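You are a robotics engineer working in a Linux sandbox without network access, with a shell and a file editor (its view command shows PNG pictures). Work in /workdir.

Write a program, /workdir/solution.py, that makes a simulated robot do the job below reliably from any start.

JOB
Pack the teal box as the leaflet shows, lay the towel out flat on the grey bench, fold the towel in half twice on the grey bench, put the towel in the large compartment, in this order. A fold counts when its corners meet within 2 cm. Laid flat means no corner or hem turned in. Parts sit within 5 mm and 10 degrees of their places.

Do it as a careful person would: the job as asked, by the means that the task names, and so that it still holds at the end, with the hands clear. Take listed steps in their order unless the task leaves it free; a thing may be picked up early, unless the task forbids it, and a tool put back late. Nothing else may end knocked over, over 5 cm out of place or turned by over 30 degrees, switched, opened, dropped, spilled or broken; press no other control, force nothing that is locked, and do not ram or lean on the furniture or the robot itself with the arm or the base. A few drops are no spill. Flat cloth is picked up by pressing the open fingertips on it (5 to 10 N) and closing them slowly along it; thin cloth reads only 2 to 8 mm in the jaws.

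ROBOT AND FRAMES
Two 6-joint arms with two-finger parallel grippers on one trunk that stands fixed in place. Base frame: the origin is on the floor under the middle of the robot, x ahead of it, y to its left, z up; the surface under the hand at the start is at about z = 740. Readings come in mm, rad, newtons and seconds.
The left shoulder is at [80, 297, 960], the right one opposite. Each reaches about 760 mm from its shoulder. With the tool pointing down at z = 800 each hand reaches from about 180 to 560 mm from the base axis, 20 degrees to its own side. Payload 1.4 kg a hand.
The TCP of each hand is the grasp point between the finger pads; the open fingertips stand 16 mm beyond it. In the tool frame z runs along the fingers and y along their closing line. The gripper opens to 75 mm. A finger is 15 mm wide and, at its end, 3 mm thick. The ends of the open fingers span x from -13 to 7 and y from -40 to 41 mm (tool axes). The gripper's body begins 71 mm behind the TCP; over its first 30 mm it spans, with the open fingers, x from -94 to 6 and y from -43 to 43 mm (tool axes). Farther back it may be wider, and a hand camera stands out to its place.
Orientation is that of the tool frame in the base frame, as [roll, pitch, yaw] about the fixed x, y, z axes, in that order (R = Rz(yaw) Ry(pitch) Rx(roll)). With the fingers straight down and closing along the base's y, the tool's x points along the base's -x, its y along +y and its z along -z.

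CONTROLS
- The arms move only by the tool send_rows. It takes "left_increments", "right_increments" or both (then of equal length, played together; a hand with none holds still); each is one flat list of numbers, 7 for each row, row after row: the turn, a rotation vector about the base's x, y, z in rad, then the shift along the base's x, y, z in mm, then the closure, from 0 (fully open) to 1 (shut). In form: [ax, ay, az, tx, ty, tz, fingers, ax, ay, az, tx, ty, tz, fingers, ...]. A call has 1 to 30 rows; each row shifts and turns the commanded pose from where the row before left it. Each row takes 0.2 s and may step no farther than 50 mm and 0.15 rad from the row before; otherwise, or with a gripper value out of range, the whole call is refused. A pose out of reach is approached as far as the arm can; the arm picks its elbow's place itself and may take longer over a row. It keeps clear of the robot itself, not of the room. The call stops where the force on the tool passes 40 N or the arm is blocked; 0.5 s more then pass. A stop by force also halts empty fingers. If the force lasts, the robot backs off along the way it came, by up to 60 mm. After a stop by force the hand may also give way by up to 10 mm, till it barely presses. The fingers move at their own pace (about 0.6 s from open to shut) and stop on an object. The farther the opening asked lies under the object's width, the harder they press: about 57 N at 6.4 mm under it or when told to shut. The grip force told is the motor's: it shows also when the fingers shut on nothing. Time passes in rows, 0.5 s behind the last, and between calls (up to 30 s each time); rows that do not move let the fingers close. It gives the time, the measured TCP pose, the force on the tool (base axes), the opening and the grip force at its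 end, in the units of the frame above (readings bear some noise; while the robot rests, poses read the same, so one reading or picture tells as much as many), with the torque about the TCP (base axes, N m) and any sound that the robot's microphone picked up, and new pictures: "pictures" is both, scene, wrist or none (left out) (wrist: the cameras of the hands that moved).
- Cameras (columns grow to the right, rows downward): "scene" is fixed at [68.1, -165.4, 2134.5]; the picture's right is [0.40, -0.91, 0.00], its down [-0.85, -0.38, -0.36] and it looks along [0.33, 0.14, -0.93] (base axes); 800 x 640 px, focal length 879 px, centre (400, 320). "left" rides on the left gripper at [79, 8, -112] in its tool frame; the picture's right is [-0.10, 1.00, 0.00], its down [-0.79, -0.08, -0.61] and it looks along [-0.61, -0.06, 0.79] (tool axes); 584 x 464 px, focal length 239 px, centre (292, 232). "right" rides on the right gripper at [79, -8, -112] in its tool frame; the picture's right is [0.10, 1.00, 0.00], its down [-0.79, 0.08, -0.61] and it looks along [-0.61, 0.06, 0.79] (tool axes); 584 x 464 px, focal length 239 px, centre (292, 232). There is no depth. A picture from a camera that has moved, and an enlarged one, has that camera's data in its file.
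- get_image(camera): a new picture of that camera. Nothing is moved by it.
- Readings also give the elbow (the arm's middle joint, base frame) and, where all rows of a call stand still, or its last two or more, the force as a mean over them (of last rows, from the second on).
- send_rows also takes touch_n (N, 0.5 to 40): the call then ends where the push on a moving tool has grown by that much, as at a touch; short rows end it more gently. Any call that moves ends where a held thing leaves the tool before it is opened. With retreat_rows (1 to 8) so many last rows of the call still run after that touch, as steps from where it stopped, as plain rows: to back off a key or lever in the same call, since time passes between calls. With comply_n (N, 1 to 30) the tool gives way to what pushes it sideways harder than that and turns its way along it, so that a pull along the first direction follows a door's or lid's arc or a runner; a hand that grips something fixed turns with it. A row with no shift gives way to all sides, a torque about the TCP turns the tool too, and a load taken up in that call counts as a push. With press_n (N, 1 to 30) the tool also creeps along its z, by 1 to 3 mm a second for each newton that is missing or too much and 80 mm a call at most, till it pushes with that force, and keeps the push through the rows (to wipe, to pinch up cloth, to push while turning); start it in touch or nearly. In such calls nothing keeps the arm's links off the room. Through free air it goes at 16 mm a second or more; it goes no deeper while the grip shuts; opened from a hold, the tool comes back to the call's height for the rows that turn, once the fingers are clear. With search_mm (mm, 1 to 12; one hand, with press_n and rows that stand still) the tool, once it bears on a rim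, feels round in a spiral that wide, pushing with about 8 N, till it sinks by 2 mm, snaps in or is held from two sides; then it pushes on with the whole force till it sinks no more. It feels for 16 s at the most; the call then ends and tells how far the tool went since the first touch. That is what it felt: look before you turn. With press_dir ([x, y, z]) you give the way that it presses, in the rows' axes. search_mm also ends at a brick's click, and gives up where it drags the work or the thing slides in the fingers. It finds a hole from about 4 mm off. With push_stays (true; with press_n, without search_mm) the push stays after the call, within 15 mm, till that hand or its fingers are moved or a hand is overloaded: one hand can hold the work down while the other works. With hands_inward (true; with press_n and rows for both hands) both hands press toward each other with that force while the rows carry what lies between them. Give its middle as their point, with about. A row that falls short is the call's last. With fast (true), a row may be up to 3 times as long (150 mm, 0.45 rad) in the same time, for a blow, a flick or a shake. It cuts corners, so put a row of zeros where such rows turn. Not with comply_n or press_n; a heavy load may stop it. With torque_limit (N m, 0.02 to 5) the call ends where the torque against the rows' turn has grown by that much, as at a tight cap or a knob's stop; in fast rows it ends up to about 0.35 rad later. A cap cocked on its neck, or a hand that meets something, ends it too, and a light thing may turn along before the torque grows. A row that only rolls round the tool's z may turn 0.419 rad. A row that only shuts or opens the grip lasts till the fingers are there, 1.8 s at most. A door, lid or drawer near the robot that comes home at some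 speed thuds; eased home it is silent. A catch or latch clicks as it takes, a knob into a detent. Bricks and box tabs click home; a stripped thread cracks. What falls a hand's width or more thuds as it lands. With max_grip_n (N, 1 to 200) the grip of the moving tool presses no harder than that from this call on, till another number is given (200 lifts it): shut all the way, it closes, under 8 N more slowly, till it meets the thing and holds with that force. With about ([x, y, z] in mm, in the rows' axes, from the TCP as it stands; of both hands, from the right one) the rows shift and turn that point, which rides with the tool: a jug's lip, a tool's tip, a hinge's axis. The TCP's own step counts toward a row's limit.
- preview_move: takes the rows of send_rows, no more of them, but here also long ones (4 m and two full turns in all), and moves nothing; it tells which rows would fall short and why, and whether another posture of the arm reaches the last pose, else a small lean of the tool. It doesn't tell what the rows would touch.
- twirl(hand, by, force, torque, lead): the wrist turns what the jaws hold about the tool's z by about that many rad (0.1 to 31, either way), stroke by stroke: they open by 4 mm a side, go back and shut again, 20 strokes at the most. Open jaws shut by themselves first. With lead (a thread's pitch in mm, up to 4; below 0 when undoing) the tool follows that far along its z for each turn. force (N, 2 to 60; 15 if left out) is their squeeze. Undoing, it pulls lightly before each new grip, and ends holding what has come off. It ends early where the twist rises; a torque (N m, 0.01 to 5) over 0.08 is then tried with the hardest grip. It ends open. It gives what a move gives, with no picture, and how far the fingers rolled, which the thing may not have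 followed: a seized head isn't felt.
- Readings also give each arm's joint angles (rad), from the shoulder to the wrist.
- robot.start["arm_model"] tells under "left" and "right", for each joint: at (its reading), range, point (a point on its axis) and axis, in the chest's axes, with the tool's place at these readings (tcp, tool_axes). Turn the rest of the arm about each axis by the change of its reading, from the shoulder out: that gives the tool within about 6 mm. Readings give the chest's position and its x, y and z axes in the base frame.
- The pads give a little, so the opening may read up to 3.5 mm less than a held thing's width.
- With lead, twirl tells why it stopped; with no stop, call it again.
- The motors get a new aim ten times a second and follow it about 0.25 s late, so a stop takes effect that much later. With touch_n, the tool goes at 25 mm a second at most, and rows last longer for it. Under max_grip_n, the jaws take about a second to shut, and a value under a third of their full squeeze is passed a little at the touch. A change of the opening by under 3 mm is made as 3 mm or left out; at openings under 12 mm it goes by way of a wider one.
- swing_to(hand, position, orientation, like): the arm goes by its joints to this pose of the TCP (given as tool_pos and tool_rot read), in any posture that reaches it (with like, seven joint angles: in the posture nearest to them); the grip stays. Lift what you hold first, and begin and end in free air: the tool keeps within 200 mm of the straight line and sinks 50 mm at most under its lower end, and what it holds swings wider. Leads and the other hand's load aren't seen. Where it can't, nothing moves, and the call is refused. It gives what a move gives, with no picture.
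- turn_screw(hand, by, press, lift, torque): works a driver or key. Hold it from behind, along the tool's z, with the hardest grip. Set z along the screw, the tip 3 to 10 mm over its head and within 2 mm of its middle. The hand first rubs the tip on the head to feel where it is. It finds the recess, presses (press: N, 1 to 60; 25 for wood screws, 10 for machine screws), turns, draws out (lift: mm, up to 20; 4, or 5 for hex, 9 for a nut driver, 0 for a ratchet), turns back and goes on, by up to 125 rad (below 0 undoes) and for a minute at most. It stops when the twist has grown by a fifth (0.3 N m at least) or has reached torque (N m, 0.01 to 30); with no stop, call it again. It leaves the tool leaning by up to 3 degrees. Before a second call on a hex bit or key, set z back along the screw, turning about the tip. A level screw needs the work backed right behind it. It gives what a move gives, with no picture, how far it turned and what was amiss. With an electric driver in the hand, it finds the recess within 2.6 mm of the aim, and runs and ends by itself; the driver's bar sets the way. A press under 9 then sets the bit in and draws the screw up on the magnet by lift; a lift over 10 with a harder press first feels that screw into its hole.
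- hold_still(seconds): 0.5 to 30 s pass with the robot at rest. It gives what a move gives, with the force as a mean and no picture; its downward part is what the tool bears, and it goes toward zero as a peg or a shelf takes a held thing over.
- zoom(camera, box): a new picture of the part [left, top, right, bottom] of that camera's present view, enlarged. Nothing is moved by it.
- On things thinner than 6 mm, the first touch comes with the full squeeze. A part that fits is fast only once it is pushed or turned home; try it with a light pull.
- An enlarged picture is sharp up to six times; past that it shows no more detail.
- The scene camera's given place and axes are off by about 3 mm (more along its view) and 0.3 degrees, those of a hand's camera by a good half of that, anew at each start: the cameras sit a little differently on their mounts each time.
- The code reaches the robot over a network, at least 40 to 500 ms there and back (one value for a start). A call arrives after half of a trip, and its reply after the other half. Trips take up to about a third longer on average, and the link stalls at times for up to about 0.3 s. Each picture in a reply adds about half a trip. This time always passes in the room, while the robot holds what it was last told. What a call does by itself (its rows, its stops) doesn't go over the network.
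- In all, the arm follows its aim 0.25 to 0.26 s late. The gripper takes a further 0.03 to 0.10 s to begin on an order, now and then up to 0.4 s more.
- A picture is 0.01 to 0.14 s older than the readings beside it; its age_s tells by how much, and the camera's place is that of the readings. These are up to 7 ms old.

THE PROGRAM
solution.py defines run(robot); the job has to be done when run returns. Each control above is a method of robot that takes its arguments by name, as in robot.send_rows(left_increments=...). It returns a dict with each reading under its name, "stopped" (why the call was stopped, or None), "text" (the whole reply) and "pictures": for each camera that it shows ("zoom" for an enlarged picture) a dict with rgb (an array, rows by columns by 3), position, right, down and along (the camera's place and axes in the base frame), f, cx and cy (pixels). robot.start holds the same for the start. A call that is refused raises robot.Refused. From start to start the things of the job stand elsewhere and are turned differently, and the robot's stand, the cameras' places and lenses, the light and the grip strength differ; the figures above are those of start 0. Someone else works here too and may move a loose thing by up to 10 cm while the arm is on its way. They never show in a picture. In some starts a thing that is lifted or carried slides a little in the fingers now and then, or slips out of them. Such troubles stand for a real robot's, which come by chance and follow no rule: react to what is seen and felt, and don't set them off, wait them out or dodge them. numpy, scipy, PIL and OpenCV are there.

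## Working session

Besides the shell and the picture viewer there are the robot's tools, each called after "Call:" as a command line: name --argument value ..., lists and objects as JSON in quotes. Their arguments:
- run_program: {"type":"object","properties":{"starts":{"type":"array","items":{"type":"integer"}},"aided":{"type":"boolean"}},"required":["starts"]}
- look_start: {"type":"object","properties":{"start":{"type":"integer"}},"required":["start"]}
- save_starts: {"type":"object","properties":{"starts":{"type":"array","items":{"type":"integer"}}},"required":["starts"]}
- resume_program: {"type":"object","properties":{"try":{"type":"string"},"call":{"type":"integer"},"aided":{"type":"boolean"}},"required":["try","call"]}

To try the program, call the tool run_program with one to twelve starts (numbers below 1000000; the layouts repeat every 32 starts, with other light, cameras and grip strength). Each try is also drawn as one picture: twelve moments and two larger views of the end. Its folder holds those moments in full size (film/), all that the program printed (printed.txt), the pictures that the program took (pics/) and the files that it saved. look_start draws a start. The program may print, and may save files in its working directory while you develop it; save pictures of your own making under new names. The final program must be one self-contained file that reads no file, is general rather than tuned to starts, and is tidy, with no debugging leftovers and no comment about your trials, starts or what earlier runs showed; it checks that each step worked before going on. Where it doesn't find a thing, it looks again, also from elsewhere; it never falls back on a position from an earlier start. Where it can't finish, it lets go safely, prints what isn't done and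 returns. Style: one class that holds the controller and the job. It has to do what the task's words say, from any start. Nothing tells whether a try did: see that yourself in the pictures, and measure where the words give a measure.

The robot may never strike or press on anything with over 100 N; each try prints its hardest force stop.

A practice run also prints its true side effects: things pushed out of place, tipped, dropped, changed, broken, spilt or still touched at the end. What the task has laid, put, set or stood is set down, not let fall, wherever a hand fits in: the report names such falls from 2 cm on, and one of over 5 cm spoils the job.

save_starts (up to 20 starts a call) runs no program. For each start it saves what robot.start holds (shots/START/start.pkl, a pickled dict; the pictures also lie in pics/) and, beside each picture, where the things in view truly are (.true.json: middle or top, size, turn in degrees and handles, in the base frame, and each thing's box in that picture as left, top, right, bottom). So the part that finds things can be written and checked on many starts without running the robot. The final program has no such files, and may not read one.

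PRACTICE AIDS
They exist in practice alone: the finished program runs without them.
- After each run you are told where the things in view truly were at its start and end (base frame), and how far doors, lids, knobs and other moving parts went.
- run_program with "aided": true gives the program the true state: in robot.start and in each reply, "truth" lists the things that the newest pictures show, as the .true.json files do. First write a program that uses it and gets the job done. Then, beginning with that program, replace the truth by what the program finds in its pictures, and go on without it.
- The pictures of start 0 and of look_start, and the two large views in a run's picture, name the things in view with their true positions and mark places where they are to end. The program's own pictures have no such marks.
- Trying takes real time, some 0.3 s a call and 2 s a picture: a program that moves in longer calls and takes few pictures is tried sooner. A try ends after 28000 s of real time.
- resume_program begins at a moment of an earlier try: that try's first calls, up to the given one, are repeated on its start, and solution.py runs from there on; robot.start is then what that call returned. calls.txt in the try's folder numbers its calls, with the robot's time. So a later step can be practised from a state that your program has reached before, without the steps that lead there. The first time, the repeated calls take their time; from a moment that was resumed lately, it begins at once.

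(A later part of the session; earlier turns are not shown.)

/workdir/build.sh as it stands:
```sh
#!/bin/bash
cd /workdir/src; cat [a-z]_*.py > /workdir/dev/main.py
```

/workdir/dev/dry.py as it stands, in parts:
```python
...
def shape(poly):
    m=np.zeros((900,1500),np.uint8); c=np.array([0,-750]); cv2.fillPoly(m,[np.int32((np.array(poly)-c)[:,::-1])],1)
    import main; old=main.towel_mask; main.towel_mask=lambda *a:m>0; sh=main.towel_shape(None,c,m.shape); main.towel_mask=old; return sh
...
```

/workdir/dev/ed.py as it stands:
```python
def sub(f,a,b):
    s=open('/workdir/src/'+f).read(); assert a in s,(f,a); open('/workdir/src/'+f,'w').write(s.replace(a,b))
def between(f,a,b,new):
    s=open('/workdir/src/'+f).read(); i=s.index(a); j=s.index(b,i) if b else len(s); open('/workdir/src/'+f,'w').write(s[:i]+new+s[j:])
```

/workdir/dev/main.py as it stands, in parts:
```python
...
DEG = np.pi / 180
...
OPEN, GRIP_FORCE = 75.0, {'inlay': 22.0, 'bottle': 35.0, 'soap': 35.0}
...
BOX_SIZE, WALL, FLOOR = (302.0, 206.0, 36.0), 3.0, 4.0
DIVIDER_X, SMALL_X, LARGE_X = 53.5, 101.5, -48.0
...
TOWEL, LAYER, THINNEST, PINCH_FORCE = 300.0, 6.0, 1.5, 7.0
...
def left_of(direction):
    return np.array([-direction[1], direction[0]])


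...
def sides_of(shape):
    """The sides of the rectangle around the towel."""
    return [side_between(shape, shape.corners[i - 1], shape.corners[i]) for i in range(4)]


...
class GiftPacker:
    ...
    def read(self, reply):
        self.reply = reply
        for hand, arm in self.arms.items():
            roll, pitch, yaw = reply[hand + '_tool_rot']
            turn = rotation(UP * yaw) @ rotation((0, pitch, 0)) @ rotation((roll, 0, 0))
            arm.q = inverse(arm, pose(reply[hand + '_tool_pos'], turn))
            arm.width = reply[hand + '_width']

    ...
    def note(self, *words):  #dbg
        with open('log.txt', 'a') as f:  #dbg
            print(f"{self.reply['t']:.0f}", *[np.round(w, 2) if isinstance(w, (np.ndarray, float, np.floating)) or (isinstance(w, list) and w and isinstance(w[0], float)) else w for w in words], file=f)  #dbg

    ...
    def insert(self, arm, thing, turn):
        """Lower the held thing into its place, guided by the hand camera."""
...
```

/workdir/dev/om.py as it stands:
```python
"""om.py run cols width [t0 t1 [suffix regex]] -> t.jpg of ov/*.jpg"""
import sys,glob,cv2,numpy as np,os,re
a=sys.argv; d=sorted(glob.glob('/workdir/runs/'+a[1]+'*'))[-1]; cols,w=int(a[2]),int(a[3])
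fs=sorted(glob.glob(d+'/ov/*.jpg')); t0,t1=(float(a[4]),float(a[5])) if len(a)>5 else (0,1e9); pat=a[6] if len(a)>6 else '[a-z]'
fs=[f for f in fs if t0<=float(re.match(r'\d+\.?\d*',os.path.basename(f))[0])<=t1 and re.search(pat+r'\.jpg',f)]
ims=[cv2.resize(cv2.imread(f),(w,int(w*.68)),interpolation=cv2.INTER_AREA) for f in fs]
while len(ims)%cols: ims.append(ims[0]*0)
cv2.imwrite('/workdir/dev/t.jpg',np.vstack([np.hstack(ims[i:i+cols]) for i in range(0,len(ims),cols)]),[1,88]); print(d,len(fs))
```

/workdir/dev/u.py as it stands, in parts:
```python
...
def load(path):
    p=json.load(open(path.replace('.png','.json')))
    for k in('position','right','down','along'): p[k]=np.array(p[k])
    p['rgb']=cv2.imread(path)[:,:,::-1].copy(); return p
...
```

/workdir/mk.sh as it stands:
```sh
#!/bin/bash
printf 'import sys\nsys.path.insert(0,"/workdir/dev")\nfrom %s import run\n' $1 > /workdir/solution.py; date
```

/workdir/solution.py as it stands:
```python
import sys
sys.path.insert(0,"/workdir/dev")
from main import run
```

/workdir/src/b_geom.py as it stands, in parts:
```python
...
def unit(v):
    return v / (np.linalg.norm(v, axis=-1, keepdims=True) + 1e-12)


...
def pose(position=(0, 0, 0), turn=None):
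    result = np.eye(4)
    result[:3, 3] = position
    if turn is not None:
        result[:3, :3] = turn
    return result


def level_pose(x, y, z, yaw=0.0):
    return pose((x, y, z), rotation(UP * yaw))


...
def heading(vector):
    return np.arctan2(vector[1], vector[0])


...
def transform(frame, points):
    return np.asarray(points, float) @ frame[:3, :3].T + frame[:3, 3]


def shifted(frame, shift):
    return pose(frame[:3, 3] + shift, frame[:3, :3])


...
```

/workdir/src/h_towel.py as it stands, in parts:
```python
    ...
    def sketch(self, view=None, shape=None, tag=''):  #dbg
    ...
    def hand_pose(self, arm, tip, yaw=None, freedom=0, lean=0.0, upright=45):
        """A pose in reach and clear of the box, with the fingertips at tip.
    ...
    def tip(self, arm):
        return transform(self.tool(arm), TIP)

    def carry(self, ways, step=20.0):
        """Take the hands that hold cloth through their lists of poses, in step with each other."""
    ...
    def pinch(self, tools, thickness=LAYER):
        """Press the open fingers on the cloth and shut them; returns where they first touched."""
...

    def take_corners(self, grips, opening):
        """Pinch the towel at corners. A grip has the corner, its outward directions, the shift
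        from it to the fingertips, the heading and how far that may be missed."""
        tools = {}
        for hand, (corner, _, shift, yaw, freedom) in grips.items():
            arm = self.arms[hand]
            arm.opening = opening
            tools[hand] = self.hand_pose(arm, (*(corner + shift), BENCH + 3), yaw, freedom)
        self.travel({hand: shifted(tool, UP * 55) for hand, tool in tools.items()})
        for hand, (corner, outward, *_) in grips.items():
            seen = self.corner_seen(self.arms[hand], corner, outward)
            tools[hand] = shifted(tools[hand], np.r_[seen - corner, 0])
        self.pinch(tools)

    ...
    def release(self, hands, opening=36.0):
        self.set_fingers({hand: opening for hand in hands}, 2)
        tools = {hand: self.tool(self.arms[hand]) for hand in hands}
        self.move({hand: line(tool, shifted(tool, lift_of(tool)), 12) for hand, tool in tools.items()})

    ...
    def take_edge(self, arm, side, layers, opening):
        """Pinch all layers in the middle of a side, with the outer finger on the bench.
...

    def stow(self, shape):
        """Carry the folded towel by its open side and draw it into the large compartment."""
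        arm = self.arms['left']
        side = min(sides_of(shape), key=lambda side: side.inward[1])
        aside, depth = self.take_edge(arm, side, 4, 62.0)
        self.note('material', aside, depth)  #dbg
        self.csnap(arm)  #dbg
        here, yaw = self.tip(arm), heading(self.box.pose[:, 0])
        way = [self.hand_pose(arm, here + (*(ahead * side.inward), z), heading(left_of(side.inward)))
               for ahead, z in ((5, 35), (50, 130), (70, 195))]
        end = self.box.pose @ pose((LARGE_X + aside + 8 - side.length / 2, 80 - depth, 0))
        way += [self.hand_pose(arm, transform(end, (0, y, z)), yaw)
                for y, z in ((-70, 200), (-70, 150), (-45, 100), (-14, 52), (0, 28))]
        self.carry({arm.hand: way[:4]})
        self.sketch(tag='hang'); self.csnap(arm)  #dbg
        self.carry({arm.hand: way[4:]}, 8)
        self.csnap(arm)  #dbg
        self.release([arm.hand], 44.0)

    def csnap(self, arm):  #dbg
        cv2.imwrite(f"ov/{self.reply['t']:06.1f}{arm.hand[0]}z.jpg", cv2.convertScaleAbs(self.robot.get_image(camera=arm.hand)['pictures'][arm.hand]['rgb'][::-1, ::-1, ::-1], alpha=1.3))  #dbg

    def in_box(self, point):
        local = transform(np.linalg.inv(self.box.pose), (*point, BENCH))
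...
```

View /workdir/dev/t.jpg

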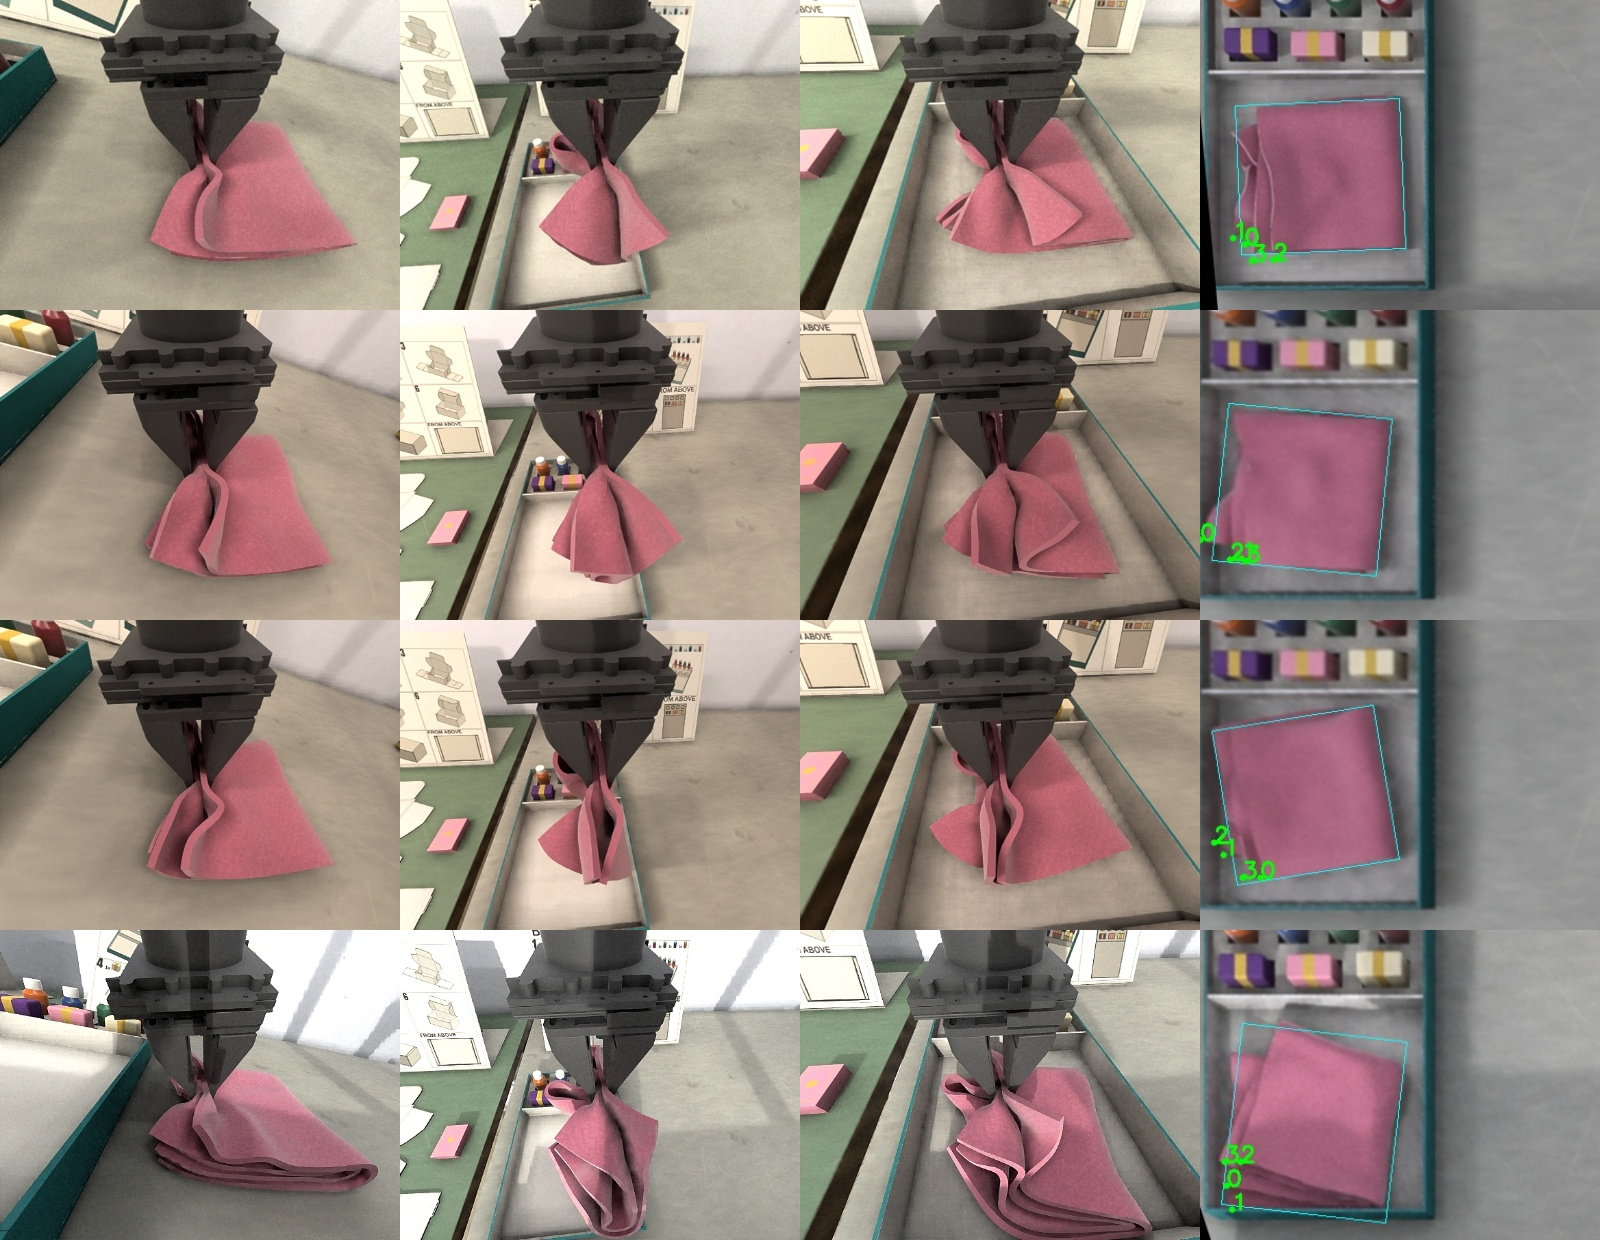

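```bash
cd /workdir && python dev/om.py 036_start31 8 240 0 9999 t && cp dev/t.jpg dev/t2.jpg && python dev/om.py 036_start30 8 240 0 9999 t
```

```text
/workdir/runs/036_start31 45
/workdir/runs/036_start30 45
```

View /workdir/dev/t2.jpg

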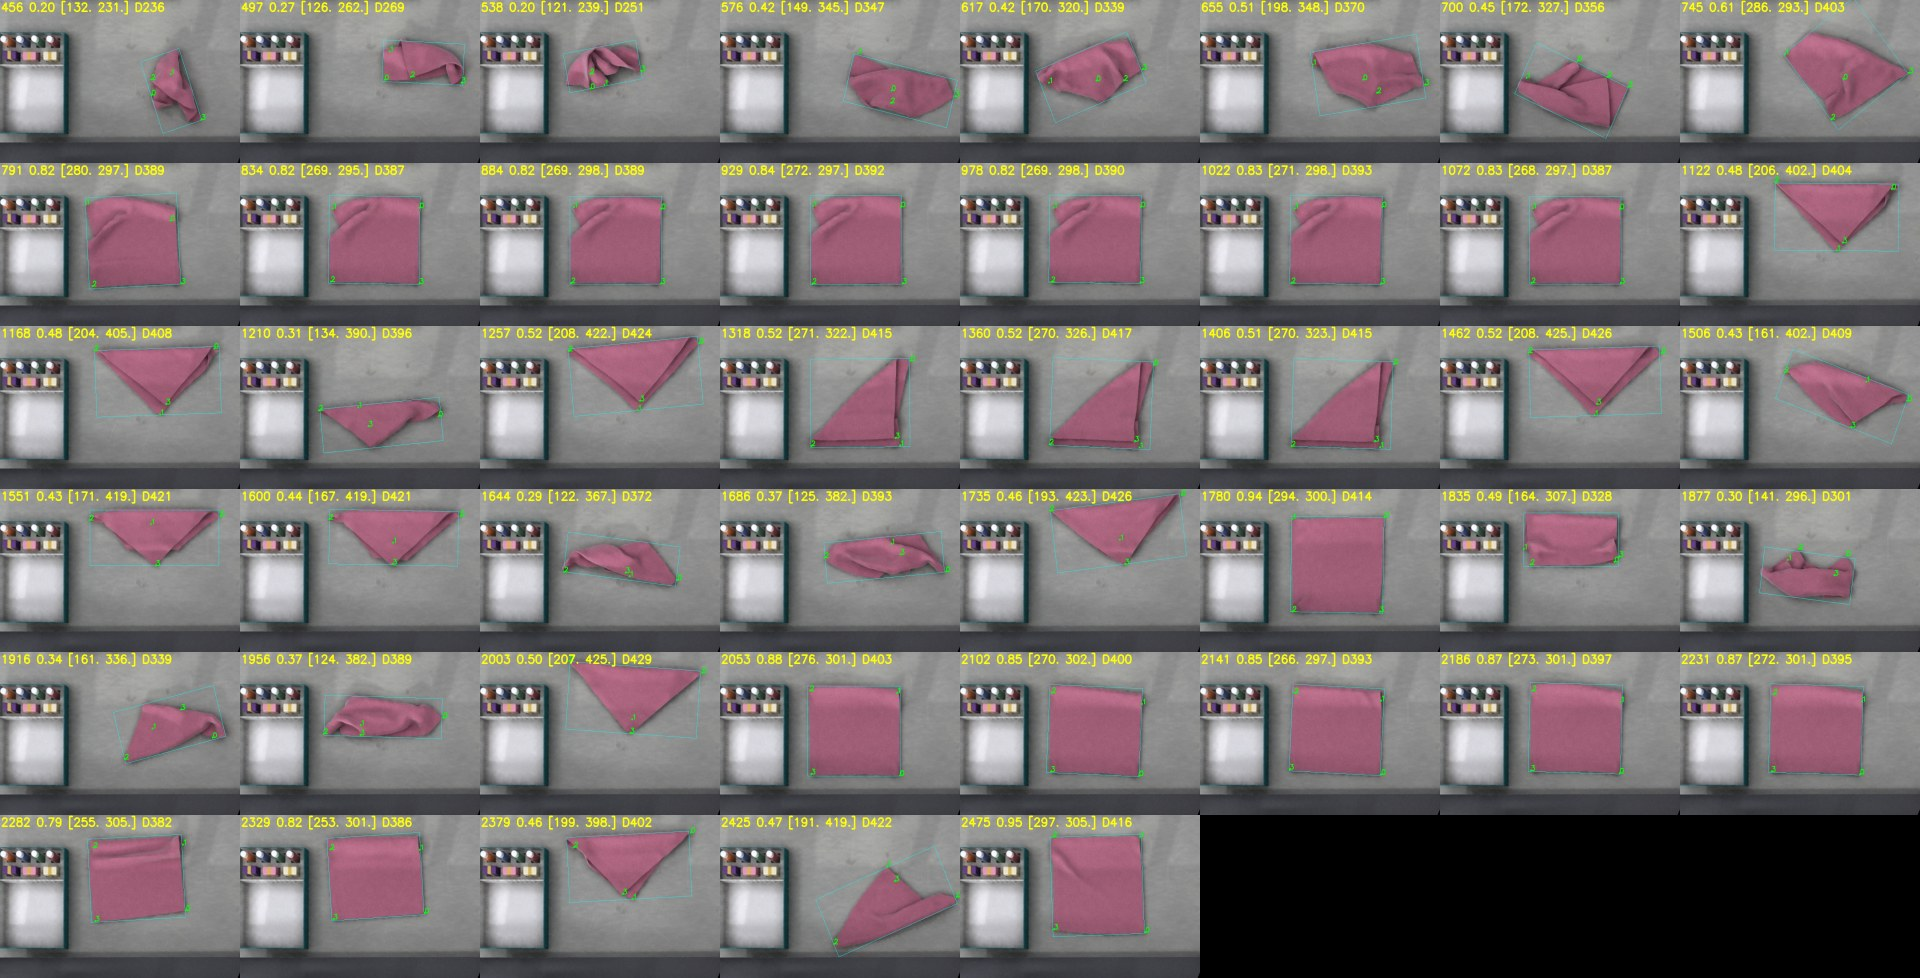

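View /workdir/dev/t.jpg

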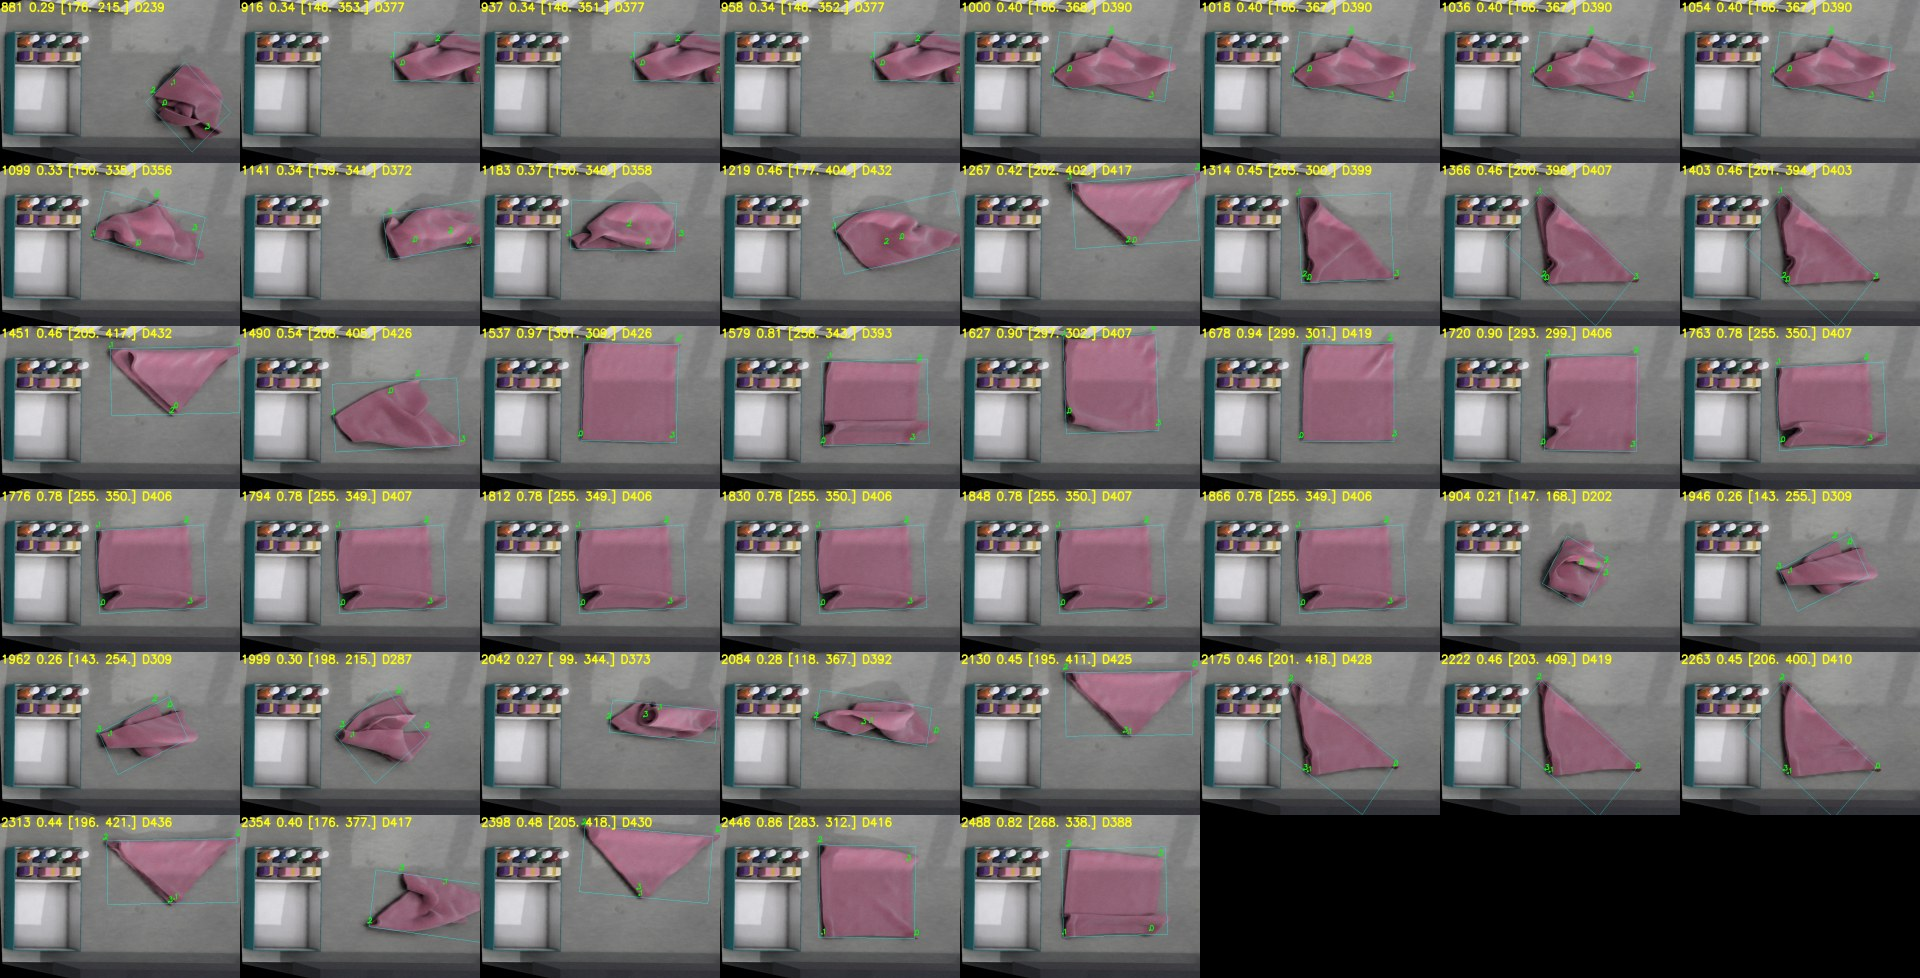

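```bash
cd /workdir && cat > /tmp/tri.py <<'EOF'
import glob,re,numpy as np,json
for d in sorted(glob.glob('/workdir/runs/036*')):
    L=open(d+'/log.txt').read().split('\n'); idx=[i for i,l in enumerate(L) if ' SHAPE ' in l]
    print(d[-7:],np.round(json.load(open(sorted(glob.glob(d+'/pics/*scene.json'))[0]))['position']) if glob.glob(d+'/pics/*scene.json') else '')
    for a,b in zip(idx,idx[1:]):
        st=[l for l in L[a:b] if ' STEP ' in l]; nx=[l for l in L[b:b+4] if ' STEP ' in l]
        if not st or not nx: continue
        t0=eval(st[0].split(' ',3)[3]).get('triangle',0); t1=eval(nx[0].split(' ',3)[3]).get('triangle',0)
        if t1<=t0: continue
        c=np.array(eval(re.search(r'\[\[.*\]\]',L[a+1])[0])); dd=[np.linalg.norm((c[i]-c[i+2])[:2]) for i in (0,1)]; k=int(np.argmin(dd))
        pr=[l for l in L[a:b] if ' press ' in l]; ca=[l for l in L[a:b] if ' carried ' in l]
        if not ca: continue
        P=np.array([list(map(float,x.split())) for x in re.findall(r'\[(.*?)\]',pr[-1])]); C=np.array([list(map(float,x.split())) for x in re.findall(r'\[(.*?)\]',ca[0])])
        h=np.linalg.norm(P[:,:2]-c[k,:2],axis=1).argmin(); top,bot=(k,k+2) if c[k,2]>c[k+2,2] else (k+2,k)
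        print('  ',L[a].split()[0],'off %3d'%dd[k],'top',c[top,:2]-P[h,:2].astype(int),'bot',c[bot,:2]-P[h,:2].astype(int),'w',C[h,-1],C[1-h,-1],'->',L[b].split()[2])
EOF
python /tmp/tri.py; ls runs/036_start30/pics | head -3; cat runs/036_start30/pics/*scene.json | head -c 600
```

```text
_start1 [ 395.  749. 1459.]
start13 [ 317. -104. 1834.]
   1072 off   8 top [-24 -15] bot [-16 -12] w 3.2 3.6 -> 0.90
   1705 off  47 top [-25  20] bot [15 46] w 3.2 3.2 -> 0.95
   2329 off   2 top [-15  -6] bot [-13  -4] w 2.2 6.8 -> 0.85
   2592 off 387 top [ -4 269] bot [256 -18] w 5.0 3.6 -> 0.92
   2642 off 387 top [ -5 268] bot [259 -15] w 3.6 5.0 -> 0.94
start16 [ 331. -156. 1838.]
   1132 off  17 top [-20 -10] bot [ -3 -10] w 3.1 2.8 -> 0.50
   1184 off  15 top [  1 -22] bot [ 4 -7] w 2.5 3.9 -> 0.89
_start2 [ 217.  139. 1842.]
   776 off  80 top [-34 -15] bot [46 -3] w 3.4 3.4 -> 0.94
start27 [ 2.000e+00 -1.110e+02  2.126e+03]
   675 off   9 top [-32  21] bot [-24  26] w 4.5 7.0 -> 0.45
   725 off   9 top [-9 21] bot [ 0 18] w 7.8 6.2 -> 0.47
   773 off  13 top [-10  22] bot [ 2 16] w 4.0 6.0 -> 0.84
   1555 off   4 top [-29 -20] bot [-31 -24] w 6.8 2.0 -> 0.44
   1606 off   2 top [ -8 -27] bot [ -6 -29] w 7.8 3.5 -> 0.45
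   1663 off   2 top [ -8 -24] bot [ -6 -26] w 7.5 5.2 -> 0.45
   2083 off  15 top [-27  15] bot [-34  29] w 4.5 4.2 -> 0.93
start30 [ 300.  976. 1286.]
   1267 off  10 top [-13  28] bot [-12  38] w 7.0 2.6 -> 0.45
   1314 off  10 top [10 29] bot [20 32] w 7.0 4.2 -> 0.46
   1366 off  11 top [12 27] bot [23 30] w 7.9 4.0 -> 0.46
   1490 off  92 top [ 17 -20] bot [-35  56] w 2.2 3.1 -> 0.97
   1720 off 395 top [286  18] bot [   8 -264] w 6.2 3.4 -> 0.78
   2130 off   6 top [-14  28] bot [-10  33] w 6.6 2.6 -> 0.46
   2175 off   7 top [ 8 21] bot [13 27] w 6.8 3.8 -> 0.46
   2222 off   9 top [ 8 18] bot [15 25] w 6.8 3.7 -> 0.45
   2398 off  20 top [ 5 36] bot [-14  29] w 3.7 5.3 -> 0.86
start31 [ 165. -146. 1820.]
   745 off 129 top [-15  32] bot [108  -8] w 3.8 3.8 -> 0.82
   978 off 360 top [226  10] bot [  -1 -270] w 5.4 3.5 -> 0.83
   1022 off 360 top [231   7] bot [   2 -271] w 3.5 4.5 -> 0.83
   1257 off  28 top [ 12 -27] bot [-15 -19] w 3.2 3.5 -> 0.52
   1318 off  27 top [ 27 -13] bot [  4 -28] w 3.8 3.5 -> 0.52
   1360 off  24 top [ 25 -14] bot [  6 -29] w 3.8 3.2 -> 0.51
   1735 off  76 top [-20 -26] bot [55 -9] w 3.8 3.5 -> 0.94
   2003 off  42 top [-25  18] bot [17 12] w 5.8 5.4 -> 0.88
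   2231 off 365 top [-247  274] bot [-32 -21] w 4.2 2.6 -> 0.79
   2282 off 356 top [-238  -30] bot [-45 270] w 2.6 3.2 -> 0.82
   2425 off  51 top [ 23 -17] bot [-22 -42] w 2.6 3.2 -> 0.95
_start9 [ 279.  882. 1488.]
   722 off  26 top [-2 -9] bot [-26 -21] w 2.8 5.2 -> 0.47
   772 off  22 top [ 6 -9] bot [ -8 -27] w 3.8 5.9 -> 0.47
   822 off  26 top [ 12 -14] bot [-11 -28] w 5.6 3.5 -> 0.47
   1006 off  12 top [-13 -26] bot [ -5 -17] w 6.6 5.6 -> 0.46
   1060 off  25 top [ 19 -22] bot [ -6 -28] w 5.9 3.8 -> 0.46
   1109 off  25 top [ 16 -22] bot [ -9 -29] w 4.2 3.5 -> 0.46
   1311 off  26 top [ -6 -35] bot [-29 -22] w 3.8 5.6 -> 0.47
   1360 off  34 top [ 25 -17] bot [ -8 -26] w 3.8 3.5 -> 0.60
   1406 off 281 top [  -9 -257] bot [211 -82] w 2.8 3.5 -> 0.81
   2067 off  13 top [-23  11] bot [-27  24] w 5.6 3.1 -> 0.45
   2116 off  11 top [-11  11] bot [-6 21] w 6.3 8.0 -> 0.46
   2166 off   6 top [-12  14] bot [-9 20] w 7.0 6.6 -> 0.46
000_left.json
000_left.png
000_right.json
{"position": [299.7, 975.6, 1285.8], "right": [-0.9993, -0.0366, 0.0], "down": [-0.0188, 0.5135, -0.8579], "along": [0.0314, -0.8573, -0.5139], "f": 664.2, "cx": 400.0, "cy": 320.0, "age_s": 0.08}{"position": [299.7, 975.6, 1285.8], "right": [-0.9993, -0.0366, 0.0], "down": [-0.0188, 0.5135, -0.8579], "along": [0.0314, -0.8573, -0.5139], "f": 664.2, "cx": 400.0, "cy": 320.0, "age_s": 0.096}{"position": [299.7, 975.6, 1285.8], "right": [-0.9993, -0.0366, 0.0], "down": [-0.0188, 0.5135, -0.8579], "along": [0.0314, -0.8573, -0.5139], "f": 664.2, "cx": 400.0, "cy": 320.0, "age_s": 0.093}{"position
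```

```bash
cd /workdir && cat > /tmp/dr.py <<'EOF'
import glob,re,sys,numpy as np,json
for d in sorted(sum((glob.glob('/workdir/runs/'+a) for a in sys.argv[1:]),[])):
    L=open(d+'/log.txt').read().split('\n'); idx=[i for i,l in enumerate(L) if ' SHAPE ' in l]
    print(d[-7:])
    for a,b in list(zip(idx,idx[1:]))[:12]:
        pr=[l for l in L[a:b] if ' press ' in l]; ca=[l for l in L[a:b] if ' carried ' in l]
        if len(ca)!=2 or ca[0].count('[')!=1 or any('material' in l for l in L[a:b]): continue
        c0,c1=[np.array(eval(re.search(r'\[\[.*\]\]',L[k+1])[0])) for k in (a,b)]
        P,C=[np.array(list(map(float,re.findall(r'\[(.*?)\]',l)[0].split()))) for l in (pr[-1],ca[1])]
        d0=np.linalg.norm(c0[:,:2]-P[:2],axis=1); k=d0.argmin(); d1=np.linalg.norm(c1[:,:2]-C[:2],axis=1); s=np.sign(C[1]-c1[:,1].mean())
        print('  ',L[a].split()[0],'grip-corner',np.sort(d0)[:2].round(),'w',C[-1],'| head along %4d'%((c1[k,1]-C[1])*s),'opp %d far %d'%(d1[(k+2)%4],d1.max()),L[b].split('D')[1][:3])
EOF
python /tmp/dr.py 036_start2 036_start16 036_start13 036_start31
```

```text
start13
   658 grip-corner [ 14. 172.] w 4.0 | head along    9 opp 334 far 334 354
   698 grip-corner [ 28. 122.] w 5.0 | head along   26 opp 252 far 252 320
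   750 grip-corner [ 56. 139.] w 5.8 | head along  -50 opp 307 far 307 326
   788 grip-corner [ 33. 115.] w 5.0 | head along   35 opp 258 far 258 324
   834 grip-corner [ 39. 141.] w 6.8 | head along  -71 opp 300 far 300 327
   877 grip-corner [45. 50.] w 4.3 | head along   31 opp 168 far 168 299
   931 grip-corner [ 79. 145.] w 7.9 | head along  -69 opp 292 far 292 324
   972 grip-corner [39. 46.] w 4.0 | head along   42 opp 357 far 357 398
start16
   639 grip-corner [ 22. 154.] w 5.3 | head along   21 opp 272 far 272 306
   678 grip-corner [24. 58.] w 4.8 | head along   12 opp 195 far 199 322
   716 grip-corner [72. 80.] w 4.5 | head along  -22 opp 244 far 270 320
   761 grip-corner [15. 41.] w 6.2 | head along    0 opp 273 far 273 310
   797 grip-corner [40. 87.] w 8.4 | head along   37 opp 257 far 257 302
   833 grip-corner [ 31. 150.] w 5.0 | head along   40 opp 195 far 240 312
   876 grip-corner [ 84. 104.] w 4.8 | head along  -86 opp 227 far 227 263
   912 grip-corner [51. 87.] w 4.2 | head along  -31 opp 251 far 270 290
   957 grip-corner [23. 27.] w 4.2 | head along   31 opp 312 far 312 354
   999 grip-corner [39. 56.] w 6.2 | head along  -10 opp 299 far 299 334
   1049 grip-corner [22. 92.] w 5.3 | head along   87 opp 315 far 315 403
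_start2
   469 grip-corner [ 31. 132.] w 6.5 | head along   -2 opp 271 far 271 295
   504 grip-corner [28. 98.] w 7.2 | head along   25 opp 239 far 239 284
   545 grip-corner [52. 78.] w 6.8 | head along  -96 opp 253 far 260 318
   583 grip-corner [ 27. 176.] w 6.5 | head along  -19 opp 279 far 279 328
   617 grip-corner [ 61. 111.] w 4.9 | head along   63 opp 280 far 280 360
   656 grip-corner [ 47. 138.] w 6.8 | head along   -8 opp 319 far 319 353
   696 grip-corner [ 28. 107.] w 4.2 | head along   39 opp 367 far 367 405
start31
   456 grip-corner [ 24. 151.] w 6.4 | head along   19 opp 230 far 230 269
   497 grip-corner [13. 84.] w 8.6 | head along  -99 opp 222 far 222 251
   538 grip-corner [ 62. 125.] w 6.7 | head along   62 opp 263 far 263 347
   576 grip-corner [ 61. 119.] w 8.6 | head along    9 opp 295 far 295 339
   617 grip-corner [32. 52.] w 4.5 | head along   26 opp 337 far 337 370
   655 grip-corner [ 32. 162.] w 4.5 | head along   18 opp 313 far 313 356
   700 grip-corner [28. 57.] w 4.2 | head along   41 opp 364 far 364 403
```

```bash
cd /workdir && cat > /tmp/e.py <<'EOF'
import sys; sys.path.insert(0,'/workdir/dev')
from ed import *
sub('h_towel.py','def take_corners(self, grips, opening):','def take_corners(self, grips, opening, thickness=LAYER):')
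sub('h_towel.py','''corner, outward)
            tools[hand] = shifted(tools[hand], np.r_[seen - corner, 0])
        self.pinch(tools)''','''corner, outward, thickness)
            tools[hand] = shifted(tools[hand], np.r_[seen - corner, 0])
        self.pinch(tools, thickness)''')
between('h_towel.py','    def stow(self, shape):','    def csnap(','''    def stow(self, shape):
        """Carry the folded towel by the corner where its four corners meet, and lay it in the box."""
        arm = self.arms['left']
        corner = min(shape.corners, key=lambda point: point[0] - point[1])
        outward = [-side.inward for side in sides_of(shape) if (side.ends == corner).all(1).any()]
        inward = -unit(np.sum(outward, 0))
        self.take_corners({arm.hand: (corner, outward, 29 * inward, heading(inward), 0)}, OPEN, 4 * LAYER)
        self.csnap(arm)  #dbg
        here = self.tip(arm)
        way = [self.hand_pose(arm, here + (*(ahead * inward), z), heading(inward))
               for ahead, z in ((3, 35), (40, 130), (80, 235))]
        end = self.box.pose @ level_pose(LARGE_X - 57, 57, FLOOR, -45 * DEG)
        way += [self.hand_pose(arm, transform(end, (x, 0, z)), heading(end[:, 0]))
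                for x, z in ((135, 235), (135, 190), (85, 145), (40, 90), (10, 42), (0, 20))]
        self.carry({arm.hand: way[:4]})
        self.sketch(tag='hang'); self.csnap(arm)  #dbg
        self.carry({arm.hand: way[4:6]}, 8)  #dbg
        self.sketch(tag='mid'); self.csnap(arm)  #dbg
        self.carry({arm.hand: way[6:]}, 8)
        self.csnap(arm)  #dbg
        self.release([arm.hand], 60.0)

''')
EOF
python /tmp/e.py && ./build.sh && ./mk.sh xr && echo "state='034_start0/st_894.pkl'; steps=1" > dev/xr.txt; grep -n ' 89[2-5]\.' runs/034_start0/calls.txt | cut -c1-100; ls runs/034_start0 | head -20
```

```text
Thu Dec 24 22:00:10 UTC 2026
428:428 893.5 s send_rows
429:429 893.7 s zoom
calls.txt
film
film.png
log.txt
ov
pics
printed.txt
solution.py
st_796.pkl
st_852.pkl
st_894.pkl
st_933.pkl
```

Call:
resume_program --try "034_start0" --call 429 --aided true

```text
start 0: the program ran to its end; ended at 943 s after 22 calls; force stops 0; side effects: none; picture: runs/037_start0/film.png
truly, at the start (base frame, mm): foam inlay middle [635.0, 134.0, 750.0], turned 85.0 degrees; orange lotion bottle middle [376.0, 214.0, 772.0], turned 136.0 degrees; blue lotion bottle middle [534.0, 235.0, 772.0], turned -24.0 degrees; green lotion bottle middle [272.0, 22.0, 772.0], turned -104.0 degrees; red lotion bottle middle [483.0, 174.0, 772.0], turned 137.0 degrees; purple wrapped soap middle [333.0, 145.0, 762.0], turned 62.0 degrees; pink wrapped soap middle [491.0, 114.0, 762.0], turned 138.0 degrees; cream wrapped soap middle [290.0, 210.0, 762.0], turned 22.0 degrees; towel middle [428.0, -43.0, 762.0], its own corners [[413.0, 33.0, 766.0], [473.0, -33.0, 743.0], [455.0, 34.0, 743.0], [333.0, -156.0, 744.0]], 27% lying open; grey bench top [595.0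, -230.0, 740.0], turned -90.0 degrees; large compartment top [392.0, 380.0, 744.0], turned -90.0 degrees; teal box middle [440.0, 380.0, 758.0], turned -90.0 degrees; pink sample box middle [445.0, 605.0, 748.0], turned 0.0 degrees; white mailer right inner wall middle [310.0, 621.0, 741.0], turned to 0.0 degrees (shut 90.0, open 0.0)
truly, at the end (base frame, mm): foam inlay middle [538.0, 378.0, 754.0], turned -90.0 degrees; orange lotion bottle middle [559.0, 448.0, 776.0], turned 106.0 degrees; blue lotion bottle middle [560.0, 403.0, 776.0], turned -8.0 degrees; green lotion bottle middle [558.0, 354.0, 776.0], turned 15.0 degrees; red lotion bottle middle [558.0, 308.0, 776.0], turned -177.0 degrees; purple wrapped soap middle [516.0, 441.0, 766.0], turned 90.0 degrees; pink wrapped soap middle [517.0, 378.0, 766.0], turned 90.0 degrees; cream wrapped soap middle [516.0, 315.0, 766.0], turned 90.0 degrees; towel middle [401.0, 373.0, 766.0], its own corners [[381.0, 298.0, 747.0], [308.0, 435.0, 756.0], [313.0, 450.0, 751.0], [326.0, 453.0, 750.0]], 22% lying open; grey bench top [595.0, -230.0, 740.0], turned -90.0 degrees; large compartment top [390.0, 379.0, 744.0], turned -90.0 degrees; white mailer right inner wall middle [310.0, 621.0, 741.0], turned to 0.0 degrees (shut 90.0, open 0.0); white mailer right wall top middle [310.0, 655.0, 741.0], turned to 0.0 degrees (shut 90.0, open 0.0); white mailer right outer wall middle [310.0, 690.0, 741.0], turned to -0.0 degrees (shut 90.0, open 0.0); white mailer right back ear middle [396.0, 700.0, 741.0], turned to 0.0 degrees (shut 90.0, open 0.0); pink sample box middle [445.0, 605.0, 748.0], turned 0.0 degrees
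truly, parts that move: white mailer right inner wall turns from 90 (shut) to 0 (open) degrees: 0 at the start, 0 to 0 on the way, 0 at the end; white mailer right front ear turns from 90 (shut) to 0 (open) degrees: -0 at the start, -0 to -0 on the way, -0 at the end; white mailer right wall top turns from 90 (shut) to 0 (open) degrees: 0 at the start, 0 to 0 on the way, 0 at the end; white mailer right outer wall turns from 90 (shut) to 0 (open) degrees: -0 at the start, -0 to -0 on the way, -0 at the end; white mailer front wall turns from 90 (shut) to 0 (open) degrees: 0 at the start, 0 to 0 on the way, 0 at the end; white mailer right back ear turns from 90 (shut) to 0 (open) degrees: 0 at the start, 0 to 0 on the way, 0 at the end
```

```bash
cd /workdir; cut -c1-150 runs/037_start0/log.txt; python dev/om.py 037 4 440
```

```text
894 SHAPE 0.23 [147. 150.] D207 [2, 9, 9, 5] 105
894 TOWEL [[319, 186, 743], [309, 170, 764], [308, 180, 757], [316, 183, 749]] 0.26 774.0
894 STEP 2 {2: 1}
900 corner left [306.1 178.7] [-1.5  0.8]
902 approach [-0.2  1.  -0.2]
905 press [327.1 158.7 748.8  74.9   2.4] None
907 press [326.5 158.6 745.2  74.9   8. ] None
916 press [330.4 160.6 744.8  10.8   9.8] None
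923 carried [423.6 336.  977.5  -1.8   2.   -1.5  10.5]
923 TOWEL [[393, 276, 784], [401, 350, 988], [397, 358, 988], [405, 361, 977]] 0.13 1016.0
928 carried [389.6 370.5 886.4  -0.8   0.8  -2.6  10.5]
928 TOWEL [[381, 298, 747], [371, 383, 901], [366, 391, 901], [373, 395, 890]] 0.14 918.0
933 carried [332.9 427.5 763.2   2.1  -2.8  -0.8  10.5]
943 SHAPE 0.19 [125. 195.] D207 [43, 43, 24, 39] 102
943 TOWEL [[381, 298, 747], [308, 435, 756], [313, 450, 751], [326, 453, 750]] 0.22 800.0
/workdir/runs/037_start0 9
```

View /workdir/dev/t.jpg

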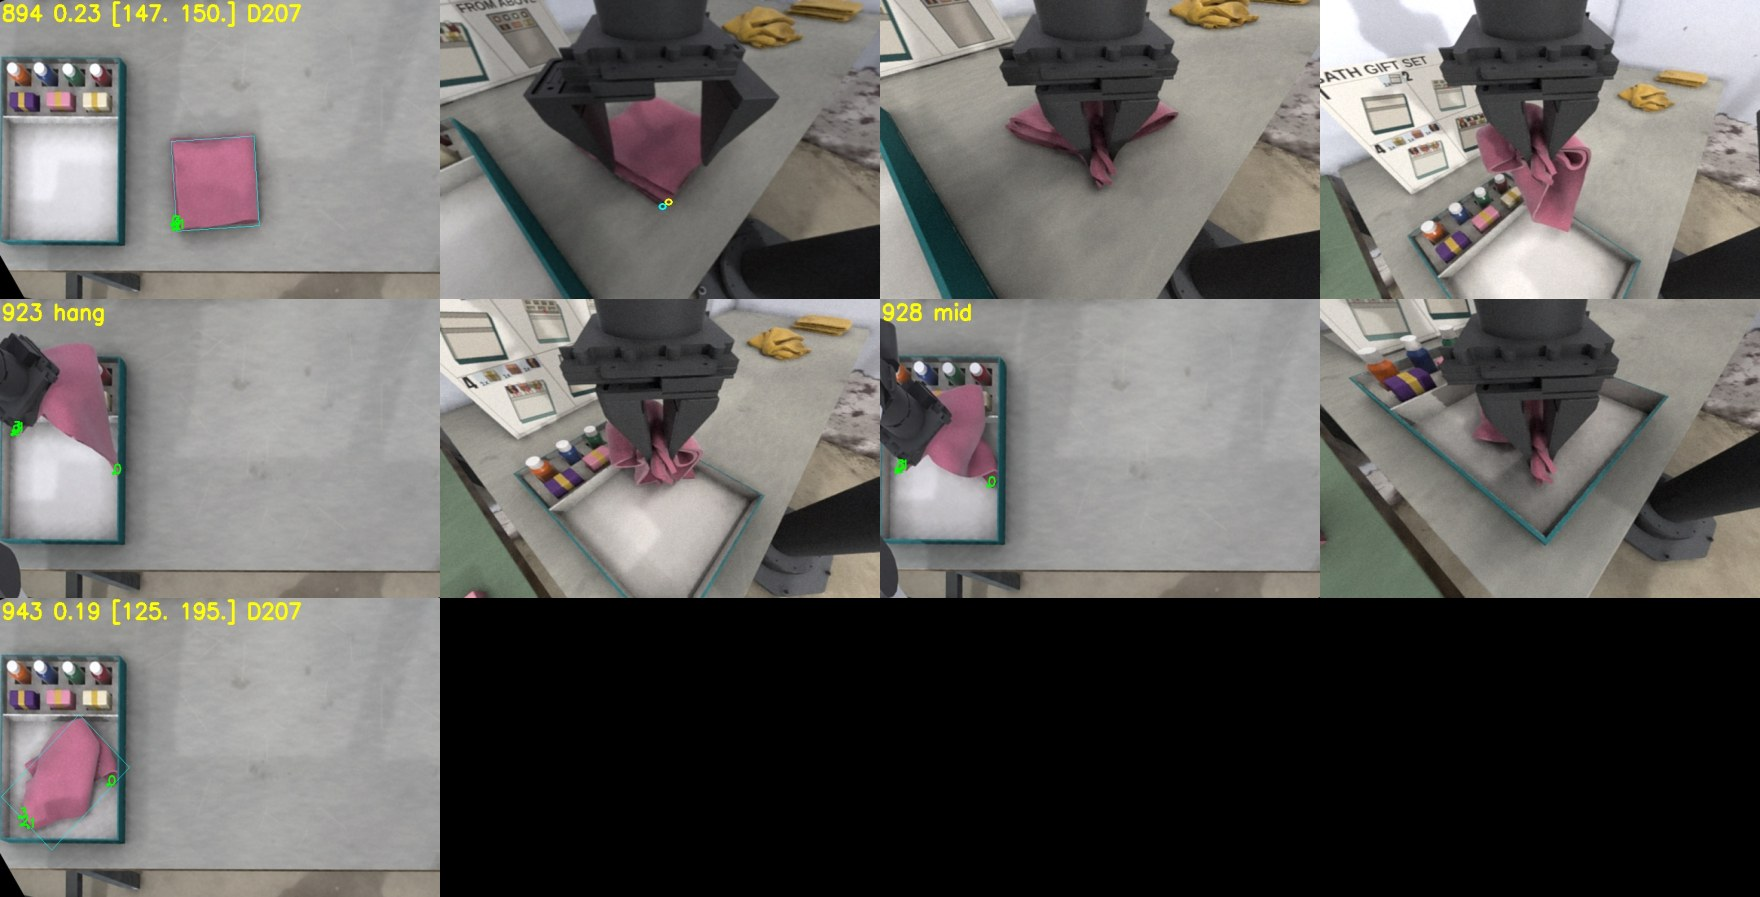

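```bash
cd /workdir && cat > /tmp/e.py <<'EOF'
import sys; sys.path.insert(0,'/workdir/dev')
from ed import *
between('h_towel.py','    def stow(self, shape):','    def csnap(','''    def stow(self, shape):
        """Carry the folded towel by its spine, like a book, and lay it in the large compartment."""
        arm = self.arms['left']
        side = max(sides_of(shape), key=lambda side: side.inward[1])
        aside, depth = self.take_edge(arm, side, 4, 50.0)
        self.note('material', aside, depth)  #dbg
        self.csnap(arm)  #dbg
        here = self.tip(arm)
        way = [self.hand_pose(arm, here + (*(ahead * side.inward), z), heading(-left_of(side.inward)))
               for ahead, z in ((3, 35), (40, 115), (90, 205))]
        end = self.box.pose @ pose((LARGE_X + aside - side.length / 2, -55, FLOOR))
        way += [self.hand_pose(arm, transform(end, (0, y, z)), heading(end[:, 0]), 0, 0, 15)
                for y, z in ((125, 205), (122, 150), (90, 125), (45, 95), (13, 55), (0, 26))]
        self.carry({arm.hand: way[:4]})
        self.sketch(tag='hang'); self.csnap(arm)  #dbg
        self.carry({arm.hand: way[4:7]}, 8)  #dbg
        self.sketch(tag='mid'); self.csnap(arm)  #dbg
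        self.carry({arm.hand: way[7:]}, 8)
        self.csnap(arm)  #dbg
        self.release([arm.hand], 44.0)

''')
EOF
python /tmp/e.py && ./build.sh
```

```text
(no output)
```

Call:
resume_program --try "034_start0" --call 429 --aided true

```text
start 0: the program ran to its end; ended at 937 s after 23 calls; force stops 0; side effects: none; picture: runs/038_start0/film.png
truly, at the start (base frame, mm): foam inlay middle [635.0, 134.0, 750.0], turned 85.0 degrees; orange lotion bottle middle [376.0, 214.0, 772.0], turned 136.0 degrees; blue lotion bottle middle [534.0, 235.0, 772.0], turned -24.0 degrees; green lotion bottle middle [272.0, 22.0, 772.0], turned -104.0 degrees; red lotion bottle middle [483.0, 174.0, 772.0], turned 137.0 degrees; purple wrapped soap middle [333.0, 145.0, 762.0], turned 62.0 degrees; pink wrapped soap middle [491.0, 114.0, 762.0], turned 138.0 degrees; cream wrapped soap middle [290.0, 210.0, 762.0], turned 22.0 degrees; towel middle [428.0, -43.0, 762.0], its own corners [[413.0, 33.0, 766.0], [473.0, -33.0, 743.0], [455.0, 34.0, 743.0], [333.0, -156.0, 744.0]], 27% lying open; grey bench top [595.0, -230.0, 740.0], turned -90.0 degrees; large compartment top [392.0, 380.0, 744.0], turned -90.0 degrees; teal box middle [440.0, 380.0, 758.0], turned -90.0 degrees; pink sample box middle [445.0, 605.0, 748.0], turned 0.0 degrees; white mailer right inner wall middle [310.0, 621.0, 741.0], turned to 0.0 degrees (shut 90.0, open 0.0)
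truly, at the end (base frame, mm): foam inlay middle [538.0, 378.0, 754.0], turned -90.0 degrees; orange lotion bottle middle [559.0, 448.0, 776.0], turned 106.0 degrees; blue lotion bottle middle [560.0, 403.0, 776.0], turned -8.0 degrees; green lotion bottle middle [558.0, 354.0, 776.0], turned 15.0 degrees; red lotion bottle middle [558.0, 308.0, 776.0], turned -177.0 degrees; purple wrapped soap middle [516.0, 441.0, 766.0], turned 90.0 degrees; pink wrapped soap middle [517.0, 378.0, 766.0], turned 90.0 degrees; cream wrapped soap middle [516.0, 315.0, 766.0], turned 90.0 degrees; towel middle [390.0, 362.0, 756.0], its own corners [[322.0, 425.0, 747.0], [321.0, 429.0, 766.0], [325.0, 442.0, 761.0], [326.0, 446.0, 748.0]], 27% lying open; grey bench top [595.0, -230.0, 740.0], turned -90.0 degrees; large compartment top [390.0, 379.0, 744.0], turned -90.0 degrees; white mailer right inner wall middle [310.0, 621.0, 741.0], turned to 0.0 degrees (shut 90.0, open 0.0); white mailer right wall top middle [310.0, 655.0, 741.0], turned to 0.0 degrees (shut 90.0, open 0.0); white mailer right outer wall middle [310.0, 690.0, 741.0], turned to -0.0 degrees (shut 90.0, open 0.0); white mailer right back ear middle [396.0, 700.0, 741.0], turned to 0.0 degrees (shut 90.0, open 0.0); pink sample box middle [445.0, 605.0, 748.0], turned 0.0 degrees
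truly, parts that move: white mailer right inner wall turns from 90 (shut) to 0 (open) degrees: 0 at the start, 0 to 0 on the way, 0 at the end; white mailer right front ear turns from 90 (shut) to 0 (open) degrees: -0 at the start, -0 to -0 on the way, -0 at the end; white mailer right wall top turns from 90 (shut) to 0 (open) degrees: 0 at the start, 0 to 0 on the way, 0 at the end; white mailer right outer wall turns from 90 (shut) to 0 (open) degrees: -0 at the start, -0 to -0 on the way, -0 at the end; white mailer front wall turns from 90 (shut) to 0 (open) degrees: 0 at the start, 0 to 0 on the way, 0 at the end; white mailer right back ear turns from 90 (shut) to 0 (open) degrees: 0 at the start, 0 to 0 on the way, 0 at the end
```

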